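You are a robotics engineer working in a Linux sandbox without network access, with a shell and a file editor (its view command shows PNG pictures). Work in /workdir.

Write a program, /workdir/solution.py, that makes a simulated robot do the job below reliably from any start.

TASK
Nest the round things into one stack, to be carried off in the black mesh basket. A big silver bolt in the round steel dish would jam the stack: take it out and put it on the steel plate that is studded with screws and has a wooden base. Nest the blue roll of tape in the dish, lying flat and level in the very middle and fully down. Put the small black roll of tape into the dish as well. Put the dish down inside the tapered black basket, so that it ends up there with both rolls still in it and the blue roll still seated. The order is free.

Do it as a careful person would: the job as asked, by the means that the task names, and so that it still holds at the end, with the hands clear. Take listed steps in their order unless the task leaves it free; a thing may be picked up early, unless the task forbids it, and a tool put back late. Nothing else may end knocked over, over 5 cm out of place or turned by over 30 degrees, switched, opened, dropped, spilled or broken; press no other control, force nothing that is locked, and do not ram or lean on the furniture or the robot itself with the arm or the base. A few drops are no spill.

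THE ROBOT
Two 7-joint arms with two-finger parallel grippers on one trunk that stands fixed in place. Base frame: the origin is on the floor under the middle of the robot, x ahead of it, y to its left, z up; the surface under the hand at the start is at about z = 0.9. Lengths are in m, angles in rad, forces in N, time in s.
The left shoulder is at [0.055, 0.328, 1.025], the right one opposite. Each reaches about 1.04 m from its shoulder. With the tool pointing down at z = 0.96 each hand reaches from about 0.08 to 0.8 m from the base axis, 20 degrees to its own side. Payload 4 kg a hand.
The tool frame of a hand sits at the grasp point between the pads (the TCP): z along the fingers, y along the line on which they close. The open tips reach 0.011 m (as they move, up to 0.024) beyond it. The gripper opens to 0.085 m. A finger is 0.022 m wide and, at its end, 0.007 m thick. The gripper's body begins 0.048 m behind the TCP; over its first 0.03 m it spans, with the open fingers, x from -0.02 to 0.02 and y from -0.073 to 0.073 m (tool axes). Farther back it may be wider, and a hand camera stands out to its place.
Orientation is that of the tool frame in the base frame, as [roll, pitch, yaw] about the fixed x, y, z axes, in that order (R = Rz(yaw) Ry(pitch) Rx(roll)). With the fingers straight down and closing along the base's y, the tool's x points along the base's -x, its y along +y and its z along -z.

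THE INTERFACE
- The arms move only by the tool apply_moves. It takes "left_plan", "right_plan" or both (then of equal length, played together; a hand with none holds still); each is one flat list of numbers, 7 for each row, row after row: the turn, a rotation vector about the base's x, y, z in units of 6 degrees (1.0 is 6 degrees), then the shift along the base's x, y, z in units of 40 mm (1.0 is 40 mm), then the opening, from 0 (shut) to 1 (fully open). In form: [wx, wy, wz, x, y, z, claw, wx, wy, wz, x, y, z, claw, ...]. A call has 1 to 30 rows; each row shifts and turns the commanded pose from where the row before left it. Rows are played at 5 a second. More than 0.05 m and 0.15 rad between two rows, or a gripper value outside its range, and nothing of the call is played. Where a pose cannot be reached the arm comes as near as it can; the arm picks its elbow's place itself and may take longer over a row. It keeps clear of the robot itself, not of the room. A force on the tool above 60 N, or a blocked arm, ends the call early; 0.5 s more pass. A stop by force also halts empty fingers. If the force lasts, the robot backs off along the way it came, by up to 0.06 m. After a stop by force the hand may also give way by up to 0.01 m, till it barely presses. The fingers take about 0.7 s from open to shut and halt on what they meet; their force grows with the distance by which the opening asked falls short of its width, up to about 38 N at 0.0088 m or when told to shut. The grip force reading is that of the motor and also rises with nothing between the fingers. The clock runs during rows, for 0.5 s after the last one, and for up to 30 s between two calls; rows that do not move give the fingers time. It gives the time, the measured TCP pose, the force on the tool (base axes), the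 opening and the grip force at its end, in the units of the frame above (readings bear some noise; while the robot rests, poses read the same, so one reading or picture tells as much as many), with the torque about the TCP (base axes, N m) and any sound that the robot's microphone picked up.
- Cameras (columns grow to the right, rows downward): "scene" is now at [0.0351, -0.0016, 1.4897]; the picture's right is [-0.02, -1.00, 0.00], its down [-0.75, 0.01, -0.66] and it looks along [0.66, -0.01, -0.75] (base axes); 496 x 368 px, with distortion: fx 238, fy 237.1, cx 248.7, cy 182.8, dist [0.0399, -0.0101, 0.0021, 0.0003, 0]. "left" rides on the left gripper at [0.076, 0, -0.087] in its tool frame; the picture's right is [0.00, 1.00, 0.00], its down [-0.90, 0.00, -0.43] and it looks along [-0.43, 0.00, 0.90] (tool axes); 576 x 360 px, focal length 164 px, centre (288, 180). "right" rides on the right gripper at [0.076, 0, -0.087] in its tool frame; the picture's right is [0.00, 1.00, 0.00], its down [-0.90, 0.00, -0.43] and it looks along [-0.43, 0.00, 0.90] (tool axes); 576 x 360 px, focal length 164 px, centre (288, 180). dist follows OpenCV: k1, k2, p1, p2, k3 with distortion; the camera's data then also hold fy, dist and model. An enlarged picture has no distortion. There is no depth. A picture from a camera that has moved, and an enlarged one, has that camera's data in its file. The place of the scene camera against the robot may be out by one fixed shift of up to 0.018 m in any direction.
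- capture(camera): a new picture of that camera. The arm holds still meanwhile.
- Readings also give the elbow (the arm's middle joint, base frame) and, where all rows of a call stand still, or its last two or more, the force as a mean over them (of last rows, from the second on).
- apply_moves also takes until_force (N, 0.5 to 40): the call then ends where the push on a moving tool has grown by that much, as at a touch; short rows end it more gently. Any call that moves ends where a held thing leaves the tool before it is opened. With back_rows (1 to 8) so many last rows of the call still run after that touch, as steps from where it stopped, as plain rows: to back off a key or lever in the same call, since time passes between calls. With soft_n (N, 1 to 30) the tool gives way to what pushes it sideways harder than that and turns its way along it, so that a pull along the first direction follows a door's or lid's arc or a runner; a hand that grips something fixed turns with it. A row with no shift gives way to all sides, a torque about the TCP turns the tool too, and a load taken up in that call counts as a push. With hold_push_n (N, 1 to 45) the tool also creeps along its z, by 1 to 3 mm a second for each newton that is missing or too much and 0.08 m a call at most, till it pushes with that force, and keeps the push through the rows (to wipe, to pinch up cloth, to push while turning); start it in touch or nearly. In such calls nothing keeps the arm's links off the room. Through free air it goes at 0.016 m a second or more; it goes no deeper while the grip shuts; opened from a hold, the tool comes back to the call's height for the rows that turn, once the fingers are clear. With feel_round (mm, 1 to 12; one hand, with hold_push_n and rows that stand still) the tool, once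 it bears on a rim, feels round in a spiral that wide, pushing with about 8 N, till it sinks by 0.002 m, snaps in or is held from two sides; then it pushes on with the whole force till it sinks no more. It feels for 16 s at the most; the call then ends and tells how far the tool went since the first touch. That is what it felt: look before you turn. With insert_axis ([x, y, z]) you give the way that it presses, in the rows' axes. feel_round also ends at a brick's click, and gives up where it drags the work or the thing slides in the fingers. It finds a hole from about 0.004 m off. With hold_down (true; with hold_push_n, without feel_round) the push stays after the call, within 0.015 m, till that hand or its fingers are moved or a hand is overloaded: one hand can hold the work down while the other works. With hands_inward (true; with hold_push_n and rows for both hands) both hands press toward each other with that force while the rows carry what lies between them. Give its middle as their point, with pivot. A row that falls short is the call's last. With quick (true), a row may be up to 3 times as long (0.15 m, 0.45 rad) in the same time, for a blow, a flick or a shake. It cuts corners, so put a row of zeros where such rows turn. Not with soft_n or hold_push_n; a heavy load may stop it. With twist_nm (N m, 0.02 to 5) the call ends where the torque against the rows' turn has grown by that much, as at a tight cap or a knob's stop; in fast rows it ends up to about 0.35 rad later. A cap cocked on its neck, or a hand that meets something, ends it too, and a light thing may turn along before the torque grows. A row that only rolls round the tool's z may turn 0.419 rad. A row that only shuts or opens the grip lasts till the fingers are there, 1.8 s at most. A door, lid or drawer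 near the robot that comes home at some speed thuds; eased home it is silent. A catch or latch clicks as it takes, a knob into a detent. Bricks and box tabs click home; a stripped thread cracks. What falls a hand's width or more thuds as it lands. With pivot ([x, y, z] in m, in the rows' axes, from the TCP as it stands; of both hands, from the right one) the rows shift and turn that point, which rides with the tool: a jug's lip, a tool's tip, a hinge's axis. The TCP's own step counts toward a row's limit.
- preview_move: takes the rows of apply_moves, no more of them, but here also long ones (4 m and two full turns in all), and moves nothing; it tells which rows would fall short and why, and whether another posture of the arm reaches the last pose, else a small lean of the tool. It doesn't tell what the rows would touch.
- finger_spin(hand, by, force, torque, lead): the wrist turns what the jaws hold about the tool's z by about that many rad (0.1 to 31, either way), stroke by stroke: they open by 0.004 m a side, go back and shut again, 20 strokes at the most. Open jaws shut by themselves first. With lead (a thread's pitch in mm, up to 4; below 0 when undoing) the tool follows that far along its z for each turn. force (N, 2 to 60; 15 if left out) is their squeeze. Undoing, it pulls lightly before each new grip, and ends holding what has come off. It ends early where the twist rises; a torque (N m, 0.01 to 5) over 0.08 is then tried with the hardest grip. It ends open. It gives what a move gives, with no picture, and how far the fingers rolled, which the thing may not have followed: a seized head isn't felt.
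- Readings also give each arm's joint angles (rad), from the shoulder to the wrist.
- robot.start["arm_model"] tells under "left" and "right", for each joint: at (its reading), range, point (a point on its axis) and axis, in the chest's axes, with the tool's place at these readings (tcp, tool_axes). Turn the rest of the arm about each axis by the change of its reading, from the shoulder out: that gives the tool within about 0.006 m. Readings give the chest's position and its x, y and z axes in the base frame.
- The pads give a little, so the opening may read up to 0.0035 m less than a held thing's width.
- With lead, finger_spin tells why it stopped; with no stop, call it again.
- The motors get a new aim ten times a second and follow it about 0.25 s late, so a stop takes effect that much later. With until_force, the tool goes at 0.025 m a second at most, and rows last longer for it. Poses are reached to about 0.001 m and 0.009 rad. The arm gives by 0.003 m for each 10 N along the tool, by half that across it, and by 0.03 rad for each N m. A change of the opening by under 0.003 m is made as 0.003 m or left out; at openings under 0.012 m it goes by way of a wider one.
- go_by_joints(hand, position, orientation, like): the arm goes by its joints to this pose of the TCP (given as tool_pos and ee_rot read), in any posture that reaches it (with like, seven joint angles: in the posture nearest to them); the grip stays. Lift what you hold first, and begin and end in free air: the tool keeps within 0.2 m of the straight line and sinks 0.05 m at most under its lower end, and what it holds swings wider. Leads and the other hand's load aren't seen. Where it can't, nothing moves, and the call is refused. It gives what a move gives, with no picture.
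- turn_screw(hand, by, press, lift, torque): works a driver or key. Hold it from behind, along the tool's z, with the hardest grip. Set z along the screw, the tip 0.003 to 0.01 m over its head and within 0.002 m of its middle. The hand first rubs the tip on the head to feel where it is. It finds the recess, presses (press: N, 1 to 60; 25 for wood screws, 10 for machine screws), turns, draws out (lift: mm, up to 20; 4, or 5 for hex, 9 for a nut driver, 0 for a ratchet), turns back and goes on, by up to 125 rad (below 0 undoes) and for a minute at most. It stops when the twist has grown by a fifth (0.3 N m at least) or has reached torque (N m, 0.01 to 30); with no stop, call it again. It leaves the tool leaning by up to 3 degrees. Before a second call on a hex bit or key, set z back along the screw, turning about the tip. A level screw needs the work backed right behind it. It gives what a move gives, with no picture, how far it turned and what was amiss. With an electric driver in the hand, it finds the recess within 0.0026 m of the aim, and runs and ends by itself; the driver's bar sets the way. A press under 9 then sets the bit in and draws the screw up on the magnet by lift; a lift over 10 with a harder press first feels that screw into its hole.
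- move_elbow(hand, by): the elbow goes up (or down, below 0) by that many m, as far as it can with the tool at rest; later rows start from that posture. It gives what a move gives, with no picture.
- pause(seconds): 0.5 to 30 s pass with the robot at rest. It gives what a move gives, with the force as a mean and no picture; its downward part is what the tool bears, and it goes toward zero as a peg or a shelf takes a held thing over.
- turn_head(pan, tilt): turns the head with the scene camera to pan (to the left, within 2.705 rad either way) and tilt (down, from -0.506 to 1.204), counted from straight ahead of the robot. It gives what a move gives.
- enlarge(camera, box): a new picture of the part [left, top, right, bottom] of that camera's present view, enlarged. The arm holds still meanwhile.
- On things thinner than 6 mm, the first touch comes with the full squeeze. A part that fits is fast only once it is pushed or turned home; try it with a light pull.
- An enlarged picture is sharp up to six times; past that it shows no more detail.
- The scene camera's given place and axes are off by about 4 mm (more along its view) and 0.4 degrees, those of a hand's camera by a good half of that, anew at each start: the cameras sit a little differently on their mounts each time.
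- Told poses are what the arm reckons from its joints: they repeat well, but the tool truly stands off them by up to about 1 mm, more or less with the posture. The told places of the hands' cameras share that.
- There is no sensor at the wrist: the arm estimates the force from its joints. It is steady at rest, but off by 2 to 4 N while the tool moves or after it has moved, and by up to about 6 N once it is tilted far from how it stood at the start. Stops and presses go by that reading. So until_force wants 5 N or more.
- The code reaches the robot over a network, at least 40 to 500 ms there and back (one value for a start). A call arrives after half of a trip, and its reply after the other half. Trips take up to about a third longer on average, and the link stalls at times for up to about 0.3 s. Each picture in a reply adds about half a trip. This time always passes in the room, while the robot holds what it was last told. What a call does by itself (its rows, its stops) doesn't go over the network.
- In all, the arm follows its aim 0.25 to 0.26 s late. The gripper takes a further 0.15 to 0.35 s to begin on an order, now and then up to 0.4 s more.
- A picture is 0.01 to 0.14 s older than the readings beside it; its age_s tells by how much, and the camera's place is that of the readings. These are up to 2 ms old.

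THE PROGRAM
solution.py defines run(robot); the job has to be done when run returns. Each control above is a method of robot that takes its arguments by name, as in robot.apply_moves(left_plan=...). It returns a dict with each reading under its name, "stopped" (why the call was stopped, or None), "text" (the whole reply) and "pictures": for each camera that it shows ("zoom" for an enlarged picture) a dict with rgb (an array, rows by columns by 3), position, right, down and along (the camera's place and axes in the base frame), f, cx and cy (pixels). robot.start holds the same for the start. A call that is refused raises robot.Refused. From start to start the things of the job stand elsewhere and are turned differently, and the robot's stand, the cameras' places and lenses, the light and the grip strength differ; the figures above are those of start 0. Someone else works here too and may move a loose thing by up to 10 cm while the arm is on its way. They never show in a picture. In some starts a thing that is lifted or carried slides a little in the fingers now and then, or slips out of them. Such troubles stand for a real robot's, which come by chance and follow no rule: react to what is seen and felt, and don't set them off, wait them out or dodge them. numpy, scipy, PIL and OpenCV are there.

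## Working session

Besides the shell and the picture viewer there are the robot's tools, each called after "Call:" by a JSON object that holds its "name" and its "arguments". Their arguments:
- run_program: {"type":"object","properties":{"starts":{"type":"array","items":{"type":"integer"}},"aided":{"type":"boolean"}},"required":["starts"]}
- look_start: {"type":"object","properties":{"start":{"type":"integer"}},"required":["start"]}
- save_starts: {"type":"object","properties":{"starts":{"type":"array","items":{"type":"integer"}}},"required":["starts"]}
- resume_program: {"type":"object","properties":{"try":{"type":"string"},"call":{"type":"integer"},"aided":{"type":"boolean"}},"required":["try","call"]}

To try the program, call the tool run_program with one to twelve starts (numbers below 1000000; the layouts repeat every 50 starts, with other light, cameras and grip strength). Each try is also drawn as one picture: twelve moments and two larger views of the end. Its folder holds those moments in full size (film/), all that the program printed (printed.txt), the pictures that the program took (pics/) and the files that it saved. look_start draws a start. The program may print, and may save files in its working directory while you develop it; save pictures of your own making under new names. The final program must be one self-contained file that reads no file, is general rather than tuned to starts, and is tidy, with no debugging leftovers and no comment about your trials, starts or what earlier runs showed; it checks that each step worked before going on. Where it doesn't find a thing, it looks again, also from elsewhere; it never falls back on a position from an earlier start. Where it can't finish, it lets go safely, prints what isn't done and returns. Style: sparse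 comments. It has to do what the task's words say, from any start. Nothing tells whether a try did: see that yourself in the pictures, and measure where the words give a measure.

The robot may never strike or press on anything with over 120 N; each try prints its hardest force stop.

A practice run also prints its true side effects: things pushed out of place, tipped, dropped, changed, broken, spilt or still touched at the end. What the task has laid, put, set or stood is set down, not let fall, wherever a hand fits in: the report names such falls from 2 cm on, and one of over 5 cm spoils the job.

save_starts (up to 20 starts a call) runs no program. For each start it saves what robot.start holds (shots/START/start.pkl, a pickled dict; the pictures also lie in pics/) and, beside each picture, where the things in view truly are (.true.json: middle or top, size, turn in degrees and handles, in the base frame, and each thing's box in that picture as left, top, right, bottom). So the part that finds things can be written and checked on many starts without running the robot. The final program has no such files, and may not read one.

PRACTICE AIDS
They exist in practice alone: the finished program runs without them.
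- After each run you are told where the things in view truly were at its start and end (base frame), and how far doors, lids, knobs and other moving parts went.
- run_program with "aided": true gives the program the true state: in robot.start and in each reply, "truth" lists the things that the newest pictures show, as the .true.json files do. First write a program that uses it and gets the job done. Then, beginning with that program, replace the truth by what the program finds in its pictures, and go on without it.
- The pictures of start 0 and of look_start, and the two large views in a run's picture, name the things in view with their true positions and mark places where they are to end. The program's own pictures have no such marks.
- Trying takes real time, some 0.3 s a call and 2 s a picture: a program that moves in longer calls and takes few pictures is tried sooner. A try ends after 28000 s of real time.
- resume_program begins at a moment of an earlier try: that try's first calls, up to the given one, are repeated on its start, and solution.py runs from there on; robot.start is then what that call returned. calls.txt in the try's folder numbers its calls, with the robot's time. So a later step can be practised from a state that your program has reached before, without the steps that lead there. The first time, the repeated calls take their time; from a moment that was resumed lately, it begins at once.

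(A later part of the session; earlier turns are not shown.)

```bash
cd /workdir; ls; wc -l src/*.py; cat mk.sh; cat src/e_job.py
```

```text
__pycache__
ex
fb.py
fg.py
k0.py
k1.py
lg.py
lg2.py
mk.sh
mont.py
ov.py
ov2.py
pics
prof.py
runs
shots
solution.py
src
start0
t3.py
t4.py
t_plan.py
t_plan2.py
tab.py
v
vf.py
vq.py
vr.py
vs.py
vt.py
   88 src/a_base.py
  355 src/b_plan.py
  213 src/c_cam.py
  156 src/d_arm.py
  530 src/e_job.py
 1342 total
cat src/a_base.py src/b_plan.py src/c_cam.py > k1.py
cat src/a_base.py src/b_plan.py src/c_cam.py src/d_arm.py src/e_job.py > solution.py
case "$1" in
 truth) echo "USE_TRUTH=True" >> solution.py; cat ex/dev.py >> solution.py;;
 dev) echo "USE_TRUTH=False" >> solution.py; cat ex/dev.py >> solution.py;;
 final) ;;
 *) cat $1 >> solution.py;;
esac
python3 -m py_compile solution.py
# ---------------------------------------------------------------- the job

NUDGE = 0.0012


class Job:
    def __init__(self, robot):
        self.link = Link(robot)
        self.left, self.right = Arm(self.link, "left"), Arm(self.link, "right")
        self.at, self.facing = {}, {}
        self.laid = set()
        self.missed = {name: [] for name in NAMES}
        self.scene, self.scene_shift = None, np.zeros(3)

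    # Seeing

    def note(self, name, sighting, slack):
        """Takes the thing to lie on what is under it, unless it is seen higher than that by more than slack."""
        height = self.support(name, sighting.foot)
        aloft = sighting.facing is None and sighting.foot[2] > height + slack
        self.at[name] = sighting.foot if aloft else at_height(sighting.foot, height)
        self.facing[name] = sighting.facing

    def support(self, name, place):
        """The height of what lies under the named thing at this place."""
        if name in ("basket", "plate"):
            return TABLE
        if name != "dish" and "dish" in self.at and apart(place, self.at["dish"]) < 0.05:
            return self.at["dish"][2] + DISH_FLOOR
        if self.in_basket(place):
            return BASKET_FLOOR
        return PLATE_TOP if self.on_plate(place) else TABLE

    def in_basket(self, place):
        return apart(place, self.at["basket"]) < BASKET_FOOT

    def on_plate(self, place):
        if "plate" not in self.at:
            return False
        offset, lane = place - self.at["plate"], self.facing["plate"]
        return abs(offset @ lane) < PLATE[0] / 2 and abs(offset @ np.cross(UP, lane)) < PLATE[1] / 2

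    def spot(self, arm, name, guess, span):
        """Looks for a thing with a hand's camera, enlarged on the span round the guess."""
        return find(name, arm.look(outline(name, guess, span)), guess, span + 0.03)

    def spot_near(self, arm, name, guess):
        if name != "bolt":
            return self.spot(arm, name, guess, 0.13)
        # The thread shows only in strong enlargements.
        for place in guess + grid([0, 0.09, -0.09], [0, 0.09, -0.09], [0]):
            sighting = self.spot(arm, name, at_height(place, self.support(name, place)), 0.04)
            if sighting:
                return sighting
        return None

    def see(self, arm, name, span=0.03):
        """Looks at a thing where it should be, then farther round; gives how far its place was off."""
        guess = self.at[name]
        sighting = self.spot(arm, name, guess, span) or self.spot_near(arm, name, guess)
        if sighting is None:
            self.missed[name].append(guess)
            raise Trouble(f"the {NAMES[name]} is not in the {arm.side} hand's view")
        self.note(name, sighting, 0.007)
        return at_height(sighting.foot - guess, 0)

    def survey(self, name, views=SCENE_VIEWS):
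        """Looks for a thing with the head's camera while the arms stand aside."""
        for arm in (self.left, self.right):
            self.park(arm)
        for pan, areas in views:
            if abs(np.subtract(self.link.readings["head pan, tilt"], [pan, HEAD_TILT])).max() > 0.02:
                self.link.call("turn_head", pan=pan, tilt=HEAD_TILT)
                self.scene = None
            if name == "basket" or self.scene is None:
                self.scene = shifted(self.link.enlarge("scene"), self.scene_shift)
            sightings = []
            for x, y, span in areas[name == "plate"]:
                middle, picture = np.array([x, y, TABLE]), self.scene
                if name != "basket":
                    pixels = project(self.scene, circle(middle, span * 1.25, 16))
                    picture = shifted(self.link.enlarge("scene", pixels), self.scene_shift)
                sightings.append(find(name, picture, middle, span))
            sightings = [s for s in sightings if s and all(apart(s.foot, place) > 0.03 for place in self.missed[name])]
            if sightings:
                return max(sightings, key=lambda s: s.quality)
        return None

    def scout(self, name, places):
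        """Looks for a thing with a hand's camera from above these places."""
        for place in places:
            arm = self.left if place[1] > self.at["basket"][1] + 0.15 else self.right
            self.park(self.right if arm is self.left else self.left)
            if self.in_basket(place):
                self.look_into_basket()
            else:
                azimuth = bearing(place - arm.chain.shoulder)
                height = BASKET_TOP + 0.06 if apart(place, self.at["basket"]) < 0.27 else TABLE + 0.19
                position = at_height(place - heading(azimuth) * 0.07, height)
                self.back_out(arm)
                self.travel(arm, [within_reach(arm.chain, position, tool_axes(azimuth))], 1)
            sighting = self.spot_near(arm, name, at_height(place, self.support(name, place)))
            if sighting:
                return sighting
        return None

    def locate(self, name):
        """Finds a thing anew, from wherever it can be seen."""
        self.locate_basket()
        last = [self.at[name]] if name in self.at else []
        if name == "bolt":
            sighting = self.scout(name, last + list(np.linspace(self.at["dish"], self.at["plate"], 3)))
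        else:
            inside = last and self.in_basket(last[0]) and self.scout(name, last)
            sighting = inside or self.survey(name, SCENE_VIEWS[:1])
            sighting = sighting or self.scout(name, last + [self.at["basket"], self.at["basket"] + [0.18, 0, 0]])
            sighting = sighting or self.survey(name, SCENE_VIEWS[1:]) or self.scout(name, SCOUTING)
        if sighting is None:
            self.missed[name].clear()
            raise Trouble(f"the {NAMES[name]} is nowhere to be seen")
        self.note(name, sighting, 0.012)

    def locate_basket(self):
        """Keeps the basket's place as the hand's camera gave it, unless it has clearly changed."""
        sighting = self.survey("basket")
        if sighting is None:
            self.missed["basket"].clear()
            raise Trouble("the basket is nowhere to be seen")
        ray = sighting.foot - self.scene["position"]
        foot = sighting.foot + ray * (TABLE - sighting.foot[2]) / ray[2]
        if apart(foot, self.at.setdefault("basket", foot)) > 0.012:
            self.shift_basket(foot - self.at["basket"])
        return foot

    def shift_basket(self, shift):
        for name in [name for name, place in self.at.items() if self.in_basket(place)]:
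            self.at[name] = self.at[name] + shift

    def look_into_basket(self):
        arm = self.right
        self.over_basket(lambda: (self.at["basket"] + UP * 0.1, tool_axes(bearing(self.at["basket"] - arm.chain.shoulder))))

    def over_basket(self, goal):
        """Brings the right hand over the basket as it stands now; gives the way down to the pose goal()."""
        arm = self.right
        for _ in range(4):
            descent = basket_descent(arm.chain, self.at["basket"], arm.balls, *goal())
            self.travel(arm, descent, 1)
            before = self.at["basket"]
            shift = self.see(arm, "basket")
            if np.linalg.norm(shift) > 0.005:
                self.at["basket"] = before
                self.shift_basket(shift)
            if np.linalg.norm(shift) < 0.03:
                return basket_descent(arm.chain, self.at["basket"], arm.balls, *goal())
        raise Trouble("the basket does not stay put")

    # Getting about

    def discs(self, *but):
        return [(self.at[name], shape.radius, self.at[name][2] + shape.height)
                for name, shape in SHAPES.items() if name in self.at and name not in but]

    def travel(self, arm, ending, count):
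        """Goes round the basket to the first poses of the ending."""
        arm.way_out = []
        if np.linalg.norm(arm.pose[0] - ending[0][0]) < 0.03 and np.linalg.norm(turn_between(arm.pose[1], ending[0][1])) < 0.2:
            return arm.go(ending[:count], 0.02)
        for tries, need in ((8, 0.006), (60, 0.006), (300, 0.003), (100, -0.01)):
            found = best_route(arm.chain, arm.joints, [ending], [0], self.at["basket"], arm.balls, need, tries)
            if found and (found[2] > 0.02 or tries > 8):
                return arm.go(found[1][:3 + count])
        raise Trouble(f"there is no way for the {arm.side} arm")

    def back_out(self, arm):
        position, axes = arm.pose
        if apart(position, self.at["basket"]) < BASKET_MOUTH:
            arm.way_out = basket_descent(arm.chain, self.at["basket"], arm.balls, position, axes)[-2::-1]
        elif position[2] < TABLE + 0.09:
            arm.way_out.insert(0, within_reach(arm.chain, position + UP * 0.04 - axes[:, 2] * 0.03, axes))
        poses, arm.way_out = arm.way_out, []
        if poses:
            arm.go(poses, 0.018)

    def park(self, arm):
        home = home_joints(arm.chain)
        if abs(arm.joints - home).max() > 0.5:
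            self.back_out(arm)
            self.travel(arm, [home_pose(arm.chain)], 1)
        if abs(arm.joints - home).max() > 0.5:
            arm.take_posture(home)

    def plan(self, arm, grasps, *but):
        return plan_grasp(arm.chain, arm.joints, list(grasps), self.at["basket"], self.discs(*but), arm.load)

    def stand_off(self, arm, plan):
        if plan is None:
            raise Trouble(f"the {arm.side} arm can't get there")
        arm.way_out = []
        arm.go(plan.route[:4])
        arm.way_out = [plan.route[2]]

    def lift(self, arm, grasp):
        arm.go(approach(arm.chain, grasp, self.at["basket"])[1::-1], 0.012)

    # Taking and setting down

    def take(self, arm, name, grasps):
        """Picks up a thing with one of grasps(), looking twice on the way in."""
        for _ in range(5):
            facing = self.facing[name]
            plan = self.plan(arm, grasps(), name, *["dish"] * (name == "bolt"))
            if plan:
                arm.jaws(plan.grasp.opening)
            self.stand_off(arm, plan)
            shift = self.see(arm, name)
            if np.linalg.norm(shift) > 0.012 or (facing is not None and abs(facing @ self.facing[name]) < 0.99):
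                continue
            over, axes = plan.route[4]
            arm.settle((over + shift, axes))
            more = self.see(arm, name, 0.012)
            if np.linalg.norm(more) > 0.012:
                arm.go([plan.route[3]], 0.015)
                continue
            grasp = plan.grasp._replace(position=plan.grasp.position + shift + more)
            if np.linalg.norm(more) > 0.002:
                arm.settle((over + shift + more, axes))
            self.pinch(arm, name, grasp)
            self.lift(arm, grasp)
            return self.check_hold(arm)
        raise Trouble(f"the {NAMES[name]} does not stay put")

    def pinch(self, arm, name, grasp):
        if arm.feel([grasp[:2]]) > 0.004:
            raise Trouble(f"the fingers met something on the way to the {NAMES[name]}")
        arm.jaws(0.0)
        arm.hold = Hold(name, grasp, self.at[name])
        self.check_hold(arm)

    def check_hold(self, arm):
        if not arm.grips():
            raise Trouble(f"the {NAMES[arm.hold.name]} is not in the fingers")

    def set_down(self, arm, plan, opening):
        """From the plan's stand-off on."""
        name = arm.hold.name
        arm.settle(plan.route[4])
        self.check_hold(arm)
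        if arm.feel([(plan.grasp.position - UP * 0.002, plan.grasp.axes)], 9) > 0.02:
            raise Trouble(f"something is under the {NAMES[name]}")
        self.at[name] = arm.hold.foot_at(*plan.grasp[:2])
        arm.release(opening)
        self.lift(arm, plan.grasp)

    def set_aside(self, arm, reach=0.7):
        """Sets the held thing down on bare table, within reach of the right shoulder."""
        hold = arm.hold
        self.back_out(arm)
        spots, room = free_spots(self.scene, LOOKS[hold.name].radius)
        beyond = np.linalg.norm((spots - self.right.chain.shoulder)[:, :2], axis=1) - reach
        crowded = np.maximum(0.035 - room, 0) + np.maximum(0.24 - np.linalg.norm(spots - self.at["basket"], axis=1), 0)
        prices = np.linalg.norm(spots - hold.foot, axis=1) + 20 * (crowded + np.maximum(beyond, 0))
        prices[room < 0.01] = np.inf
        options = []
        for _ in range(5):
            best = prices.argmin()
            if np.isfinite(prices[best]):
                options += [hold.standing(spots[best], a, 3 * prices[best]) for a in np.radians(np.arange(0, 360, 10))]
            prices[np.linalg.norm(spots - spots[best], axis=1) < 0.06] = np.inf
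        plan = self.plan(arm, options, hold.name)
        self.stand_off(arm, plan)
        self.set_down(arm, plan, hold.grasp.opening)

    # The steps

    def get_ready(self):
        for arm in (self.left, self.right):
            if abs(arm.joints - home_joints(arm.chain)).max() > 0.5 and "basket" not in self.at:
                position, axes = arm.pose
                arm.go([(at_height(home_pose(arm.chain)[0] * [0.85, 0.8, 1], max(position[2], TABLE + 0.25)), axes)])
                arm.take_posture(home_joints(arm.chain))
            arm.calibrate()
        self.locate_basket()
        self.look_into_basket()
        near = self.at["basket"]
        error = near - self.locate_basket()
        if np.linalg.norm(error) > 0.045:
            raise Trouble("the basket has been moved")
        self.scene_shift += error
        self.at["basket"] = near

    def move_bolt(self):
        arm = self.left
        self.locate("plate")
        self.locate("dish")
        if "bolt" in self.at:
            self.locate("bolt")
        else:
            self.at["bolt"], self.facing["bolt"] = self.at["dish"] + UP * DISH_FLOOR, heading(np.pi / 2)
        self.take(arm, "bolt", lambda: bolt_grasps(self.at["bolt"], self.facing["bolt"]))
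        for _ in range(4):
            angle = bearing(self.facing["plate"]) - bearing(self.facing["bolt"])
            options = [arm.hold.standing(at_height(self.at["plate"], PLATE_TOP), angle + flip) for flip in (0, np.pi)]
            plan, lane = self.plan(arm, options), self.facing["plate"]
            self.stand_off(arm, plan)
            if np.linalg.norm(self.see(arm, "plate")) < 0.004 and abs(lane @ self.facing["plate"]) > 0.997:
                break
        else:
            raise Trouble("the plate does not stay put")
        self.set_down(arm, plan, 0.021)
        self.see(arm, "bolt", 0.015)
        if not self.on_plate(self.at["bolt"]):
            raise Trouble("the bolt is not on the plate")

    def move_dish(self):
        arm = self.right
        self.locate("dish")
        self.take(arm, "dish", lambda: dish_grasps(self.at["dish"]))
        hold = arm.hold
        side = np.sign((hold.foot - hold.grasp.position) @ hold.grasp.axes[:, 1])
        azimuth = bearing(self.at["basket"] - arm.chain.shoulder) + side * np.radians(60)
        out = heading(azimuth)

        def resting():
            middle = self.at["basket"] - heading(azimuth - side * np.radians(15)) * 0.021
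            position = at_height(middle + out * 0.0725, BASKET_FLOOR + hold.grasp.position[2] - hold.foot[2])
            return position, within_reach(arm.chain, position + UP * 0.03, tool_axes(azimuth, np.radians(12), side * np.pi / 2))[1]

        # The dish goes in aslant; it meets the floor with one edge and levels out as the hand sinks.
        descent = self.over_basket(lambda: (resting()[0] - out * 0.017 + UP * 0.055, resting()[1]))
        position, axes = resting()
        arm.go(descent, 0.015)
        self.check_hold(arm)
        if arm.feel([(position - out * 0.004 + UP * 0.022, axes), (position - UP * 0.008, axes)], 22) > 0.035:
            raise Trouble("the dish did not come down in the basket")
        self.at["dish"] = at_height(position - out * 0.065, BASKET_FLOOR)
        arm.release(0.026)
        arm.go([(position + UP * 0.04 - out * 0.012, axes)] + descent[-2::-1], 0.015)
        self.look_into_basket()
        self.see(arm, "dish")
        if not self.in_basket(self.at["dish"]):
            raise Trouble("the dish is not in the basket")

    def nest_grasp(self, name, foot):
        """The best pinch, tilt and grasp for a roll that lies level at this place in the basket."""
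        rated = []
        for pinch in NESTING[name]:
            for tilt in np.radians(np.arange(3, 22, 3)):
                grasps = [g._replace(opening=g.width + 0.008) for g in roll_grasps(name, foot, [pinch], [tilt])]
                for price, grasp in rank_grasps(self.right.chain, grasps, self.at["basket"], [], -0.002)[:1]:
                    off_middle = (foot - self.at["dish"]) @ grasp.axes[:, 1]
                    rated.append((price + 60 * off_middle * np.sign(pinch.offset), pinch, tilt, grasp))
        if not rated:
            raise Trouble(f"there is no room for the hand at the {NAMES[name]}'s place in the basket")
        return min(rated, key=lambda item: item[0])[1:]

    def bring_roll(self, name):
        """Ends with the roll in the right hand, just above its place in the dish."""
        arm = self.right
        pinch, tilt, aim = self.nest_grasp(name, self.at["dish"] + UP * DISH_FLOOR)

        def grasps():
            return roll_grasps(name, self.at[name], [pinch], [tilt])

        plan = self.plan(arm, grasps(), name)
        if plan is None or plan.price > -0.9:
            self.fetch(name, 0.655 + WRIST_TO_TCP * np.sin(tilt))
        self.take(arm, name, grasps)
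        angle = bearing(aim.axes[:, 1]) - bearing(arm.hold.grasp.axes[:, 1])
        arm.go(self.over_basket(lambda: arm.hold.standing(self.at["dish"] + UP * (DISH_FLOOR + 0.04), angle)[:2]), 0.015)
        self.check_hold(arm)

    def reach_in(self, pose):
        """Brings the empty right hand to a pose deep in the basket."""
        arm = self.right
        if np.linalg.norm(arm.pose[0] - pose[0]) < 0.08 and np.linalg.norm(turn_between(arm.pose[1], pose[1])) < 0.5:
            arm.go([pose], 0.012)
        else:
            self.back_out(arm)
            arm.go(self.over_basket(lambda: pose), 0.015)

    def nudge_blue(self, extra):
        """Pushes the blue roll toward the dish's middle from inside its hole; gives how far it ends short."""
        arm, foot = self.right, self.at["blue"]
        goal = at_height(self.at["dish"], foot[2])
        rated = rank_grasps(arm.chain, list(nudges(foot, goal, arm.pose[1])), self.at["basket"], [], -0.002)
        if not rated:
            raise Trouble("there is no room for the hand at the blue roll")
        end, way = rated[0][1], unit(goal - foot)
        arm.jaws(end.opening)
        self.reach_in((end.position - way * 0.012 + UP * 0.035, end.axes))
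        shift = self.see(arm, "blue", 0.012)
        start = end.position + shift - way * (apart(foot, goal) + 0.004)
        arm.settle((start + UP * 0.02, end.axes))
        if arm.feel([(start, end.axes)], 8) > 0.004:
            raise Trouble("the fingers missed the blue roll's hole")
        arm.go([(end.position + shift + way * extra, end.axes)], 0.002)
        arm.go([(start, end.axes), (start - way * 0.008 + UP * 0.04, end.axes)], 0.008)
        self.see(arm, "blue", 0.012)
        self.see(arm, "dish", 0.012)
        return (self.at["dish"] - self.at["blue"])[:2] @ way[:2]

    def retake(self, name):
        """Takes hold of a roll that lies amiss in the basket and lifts it a little."""
        arm = self.right
        pinch, _, grasp = self.nest_grasp(name, self.at[name])
        above = (grasp.position + UP * 0.045, grasp.axes)
        arm.jaws(pinch.opening if name == "black" else grasp.opening)
        self.reach_in(above)
        shift = self.see(arm, name, 0.015)
        arm.settle((above[0] + shift, grasp.axes))
        self.pinch(arm, name, grasp._replace(position=grasp.position + shift))
        arm.go([(grasp.position + shift + UP * 0.007, grasp.axes)], 0.008)

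    def fetch(self, name, reach):
        """Brings a roll from afar to where the right hand can take it from above."""
        def grasps():
            return roll_grasps(name, self.at[name], FETCHING[name], np.radians(np.arange(9, 67, 3)))

        plans = [(self.plan(arm, grasps(), name), arm) for arm in (self.left, self.right)]
        plans = [(plan.price, arm) for plan, arm in plans if plan]
        if not plans:
            raise Trouble(f"the {NAMES[name]} is out of reach")
        arm = min(plans, key=lambda item: item[0])[1]
        self.take(arm, name, grasps)
        self.set_aside(arm, reach)
        self.park(self.left)

    def bring_over(self, target):
        """Centres the held roll over the target, going by where the camera sees it in the hand."""
        arm = self.right
        position, axes = arm.pose
        sighting = self.spot(arm, arm.hold.name, arm.hold.foot_at(position, axes), 0.015)
        if sighting is None:
            raise Trouble(f"the {NAMES[arm.hold.name]} can't be made out in the hand")
        arm.hold = arm.hold._replace(grasp=arm.hold.grasp._replace(position=position, axes=axes), foot=sighting.foot)
        if apart(target, sighting.foot) > 0.0006:
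            arm.settle((position + at_height(target - sighting.foot, 0), axes))

    def lower_roll(self, by):
        arm = self.right
        position, axes = arm.pose
        if arm.feel([(position - UP * by, axes)], 9) > 0.012:
            raise Trouble(f"the {NAMES[arm.hold.name]} did not go down into the dish")

    def leave_roll(self, play):
        arm, name = self.right, self.right.hold.name
        arm.release(arm.gap + play)
        position, axes = arm.pose
        self.at[name] = self.at["dish"] + UP * DISH_FLOOR
        arm.go([(position + UP * 0.045, axes)], 0.008)
        self.see(arm, name, 0.015)
        self.see(arm, "dish", 0.012)

    def seated(self, name, within):
        floor = self.at["dish"] + UP * DISH_FLOOR
        return apart(self.at[name], floor) < within and self.at[name][2] < floor[2] + 0.005

    def locate_roll(self, name):
        self.locate(name)
        if self.in_basket(self.at[name]):
            self.look_into_basket()
            self.see(self.right, "dish")
            self.see(self.right, name)

    def nest_blue(self):
        arm = self.right
        self.locate_roll("blue")
        if "blue" not in self.laid or not self.seated("blue", 0.012):
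            if self.in_basket(self.at["blue"]):
                self.retake("blue")
            else:
                self.bring_roll("blue")
                self.bring_over(self.at["dish"])
                self.lower_roll(arm.hold.foot[2] - self.at["dish"][2] - DISH_FLOOR - 0.008)
            self.see(arm, "dish", 0.012)
            self.bring_over(self.at["dish"])
            self.lower_roll(arm.hold.foot[2] - self.at["dish"][2] - DISH_FLOOR + 0.002)
            # There is next to no room between the outer finger and the dish's wall.
            self.leave_roll(0.0035)
            self.laid.add("blue")
        extra = 0.0
        for _ in range(4):
            if self.seated("blue", NUDGE) or not self.seated("blue", 0.012):
                break
            extra += np.clip(self.nudge_blue(extra), -0.002, 0.002)
        if not self.seated("blue", 0.0025):
            raise Trouble("the blue roll is not in the middle of the dish")

    def nest_black(self):
        self.locate_roll("black")
        if not self.seated("black", 0.012):
            if self.in_basket(self.at["black"]):
                self.retake("black")
            else:
                self.bring_roll("black")
            self.see(self.right, "blue", 0.012)
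            self.bring_over(self.at["blue"])
            # The fingers don't fit into the blue roll's hole, so they stop just above it.
            self.lower_roll(self.right.tip_height - self.at["dish"][2] - DISH_FLOOR - SHAPES["blue"].height - 0.0015)
            self.leave_roll(0.009)
        self.see(self.right, "blue", 0.012)
        if not self.seated("black", 0.012):
            raise Trouble("the black roll does not lie on the dish's floor")

    def recover(self):
        for arm in (self.left, self.right):
            if arm.hold and arm.grips():
                self.set_aside(arm)
            elif arm.hold:
                self.at[arm.hold.name] = at_height(arm.hold.foot_at(*arm.pose), TABLE)
                arm.release(arm.hold.grasp.opening)

    def work(self):
        for step in (self.get_ready, self.move_bolt, self.move_dish, self.nest_blue, self.nest_black):
            for _ in range(4):
                try:
                    step()
                    break
                except Trouble as trouble:
                    print(f"Trying again: {trouble}")
                    self.recover()
            else:
                print("Not done:", step.__name__)
                break
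        self.park(self.right)


def run(robot):
    Job(robot).work()
```

```bash
cd /workdir; cat src/a_base.py src/d_arm.py
```

```text
"""Bolt onto the test plate, dish into the basket, then both rolls into the dish."""
from collections import namedtuple

import cv2
import numpy as np
from scipy.optimize import least_squares
from scipy.spatial.transform import Rotation

TABLE = 0.9
UP = np.array([0.0, 0.0, 1.0])
FULL_OPEN = 0.085
FINGER_WIDTH = 0.022
FOREARM = 0.045
WRIST_TO_TCP = 0.3095
EASY_STRETCH, MAX_STRETCH = 0.7, 0.722

Round = namedtuple("Round", "radius bore height")
SHAPES = {
    "blue": Round(0.055, 0.038, 0.025),
    "black": Round(0.031, 0.0175, 0.019),
    "dish": Round(0.075, 0.063, 0.042),
}
THREAD_PITCH = 0.0015
DISH_FLOOR = 0.014
DISH_FLARE = np.radians(18)
BASKET_FOOT, BASKET_MOUTH, BASKET_TOP = 0.104, 0.126, TABLE + 0.29
BASKET_FLOOR = TABLE + 0.004
PLATE, PLATE_TOP = (0.19, 0.1), TABLE + 0.03
NAMES = {"bolt": "bolt", "plate": "steel plate", "dish": "dish", "basket": "basket",
         "blue": "blue roll", "black": "black roll"}


class Trouble(Exception):
    """A step did not work; it may be tried again."""


# ---------------------------------------------------------------- geometry

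def unit(v):
    v = np.asarray(v, float)
    return v / np.linalg.norm(v)


def heading(angle):
    return np.array([np.cos(angle), np.sin(angle), 0.0])


def bearing(v):
    return np.arctan2(v[1], v[0])


def at_height(p, z):
    return np.array([p[0], p[1], z])


def apart(a, b):
    return np.hypot(a[0] - b[0], a[1] - b[1])


def turn(vector):
    return Rotation.from_rotvec(vector).as_matrix()


def turn_between(a, b):
    return Rotation.from_matrix(b @ np.swapaxes(a, -1, -2)).as_rotvec()


def tool_axes(azimuth, tilt=0.0, spin=0.0):
    """Fingers down, swung out by tilt toward azimuth; with no spin the camera is on top."""
    out = heading(azimuth)
    side = np.cross(out, UP)
    return turn(side * tilt) @ np.column_stack([out, side, -UP]) @ turn(UP * spin)


def circle(centre, radius, count):
    a = np.arange(count) * 2 * np.pi / count
    return np.asarray(centre) + radius * np.column_stack([np.cos(a), np.sin(a), 0 * a])


def grid(*axes):
    return np.stack(np.meshgrid(*axes, indexing="ij"), -1).reshape(-1, len(axes))


def tip_reach(opening):
    """How far the finger tips stand beyond the TCP."""
    return np.sqrt(0.0575 ** 2 - (opening / 2 - 0.0055) ** 2) - 0.033


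# ---------------------------------------------------------------- moving

class Link:
    """The robot and its newest readings."""

    def __init__(self, robot):
        self.robot = robot
        self.readings = robot.start

    def call(self, control, **arguments):
        try:
            reply = getattr(self.robot, control)(**arguments)
        except self.robot.Refused as error:
            raise Trouble(f"{control} was refused: {error}") from None
        if "left_tool_pos" in reply:
            self.readings = reply
        return reply

    def enlarge(self, name, pixels=None):
        """A picture without distortion from the named camera, enlarged on the given pixels."""
        size = np.array(self.robot.start["pictures"][name]["rgb"].shape[1::-1])
        pixels = np.clip([[0, 0], size] if pixels is None else pixels, 0, size)
        half = size / 2 * max(*np.ptp(pixels, axis=0) / size, 1 / 6)
        middle = np.clip((pixels.min(0) + pixels.max(0)) / 2, half, size - half)
        box = np.round(np.r_[middle - half, middle + half]).astype(int).tolist()
        return self.call("enlarge", camera=name, box=box)["pictures"]["zoom"]


class Arm:
    def __init__(self, link, side):
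        self.link, self.side = link, side
        self.chain = Chain(link.robot.start, side)
        self.opening = FULL_OPEN
        self.hold = None
        self.way_out = []
        self.pressed = None
        self.lens = seen_from(link.robot.start["pictures"][side], *self.pose)
        self.lens_error = np.zeros(3)

    def reading(self, name):
        return np.array(self.link.readings[f"{self.side}_{name}"])

    @property
    def pose(self):
        return self.reading("tool_pos"), Rotation.from_euler("xyz", self.reading("ee_rot")).as_matrix()

    @property
    def joints(self):
        return self.reading("joint angles")

    @property
    def gap(self):
        return float(np.clip(self.reading("opening"), 0, FULL_OPEN))

    @property
    def tip_height(self):
        position, axes = self.pose
        return position[2] + axes[2, 2] * tip_reach(self.gap) - abs(axes[2, 0]) * FINGER_WIDTH / 2

    @property
    def load(self):
        if self.hold and self.hold.name in SHAPES:
            return load_balls(self.hold.name, self.hold.foot, *self.hold.grasp[:2])
        return None

    @property
    def balls(self):
        return loaded(self.gap, self.load)

    def grips(self):
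        """Whether the fingers are shut on something about as wide as the thing that they went for."""
        width = self.hold.grasp.width
        return self.reading("finger_force") > 5 and max(0.0012, 0.8 * width - 0.003) < self.gap < width + 0.011

    def play(self, rows, **options):
        """Gives why the rows were cut short, or None."""
        for i in range(0, len(rows), 30):
            plan = {self.side + "_plan": np.ravel(rows[i:i + 30]).tolist()}
            stopped = self.link.call("apply_moves", **plan, **options)["stopped"]
            if stopped:
                return stopped
        return None

    def row(self, swing=(0, 0, 0), shift=(0, 0, 0)):
        return np.r_[np.divide(swing, np.radians(6)), np.divide(shift, 0.04), self.opening / FULL_OPEN]

    def rows_through(self, poses, pace):
        (position, axes), rows = self.pose, []
        if self.pressed:
            # Rows count from the commanded pose, which a press has left beyond the real one.
            rows.append(self.row(turn_between(self.pressed[1], axes), position - self.pressed[0]))
            self.pressed = None
        steps = []
        for goal, goal_axes in poses:
            swing, shift = turn_between(axes, goal_axes), goal - position
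            count = int(max(np.linalg.norm(shift) / pace, np.linalg.norm(swing) / min(5 * pace, 0.14))) + 1
            steps += [np.array([swing, shift]) / count] * count
            position, axes = goal, goal_axes
        steps[:1] = [0.35 * steps[0], 0.65 * steps[0]]
        steps[-1:] = [0.65 * steps[-1], 0.35 * steps[-1]]
        return rows + [self.row(*step) for step in steps]

    def go(self, poses, pace=0.032, within=0.005):
        """Moves through free air and trims off what is left at the end."""
        for _ in range(2):
            stopped = self.play(self.rows_through(poses, pace) + [self.row()] * 2)
            if stopped:
                raise Trouble(f"the {self.side} arm was stopped: {stopped}")
            poses, pace = poses[-1:], 0.012
            left = np.linalg.norm(self.pose[0] - poses[0][0])
            if left < within:
                break
        if left > 0.006:
            raise Trouble(f"the {self.side} arm fell short of its aim")

    def settle(self, pose):
        self.go([pose], 0.012, 0.0007)

    def feel(self, poses, force=12):
        """Moves slowly until a push is felt; gives how far above the last pose the hand ends."""
        stopped = self.play(self.rows_through(poses, 0.005) + [self.row()], until_force=force)
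        if stopped and "as was asked" not in stopped:
            raise Trouble(f"the {self.side} arm was stopped: {stopped}")
        self.pressed = None if stopped else poses[-1]
        return self.pose[0][2] - poses[-1][0][2]

    def jaws(self, opening, steps=1):
        if opening != self.opening:
            start, rows = self.gap, []
            for self.opening in np.linspace(start, opening, steps + 1)[1:]:
                rows.append(self.row())
            self.play(rows + [self.row()] * 2)

    def release(self, opening):
        self.jaws(opening, 2)
        self.hold = None

    def take_posture(self, joints):
        position, axes = (v[0] for v in self.chain.forward(joints[None])[:2])
        self.link.call("go_by_joints", hand=self.side, position=position.tolist(), like=joints.tolist(),
                       orientation=Rotation.from_matrix(axes).as_euler("xyz").tolist())

    def calibrate(self):
        """Learns from the open fingers how the camera sits on its mount."""
        self.jaws(FULL_OPEN)
        picture = self.link.enlarge(self.side, project(self.lens, grid([-0.02, 0.02], [-0.055, 0.055], [-0.03, 0.02])))
        sighting = find("fingers", seen_from(picture, *self.pose), np.zeros(3), 0.012)
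        if sighting:
            self.lens_error = sighting.foot

    def look(self, points):
        position, axes = self.pose
        picture = self.link.enlarge(self.side, project(self.lens, (points - position) @ axes + self.lens_error))
        return shifted(picture, -axes @ self.lens_error)
```

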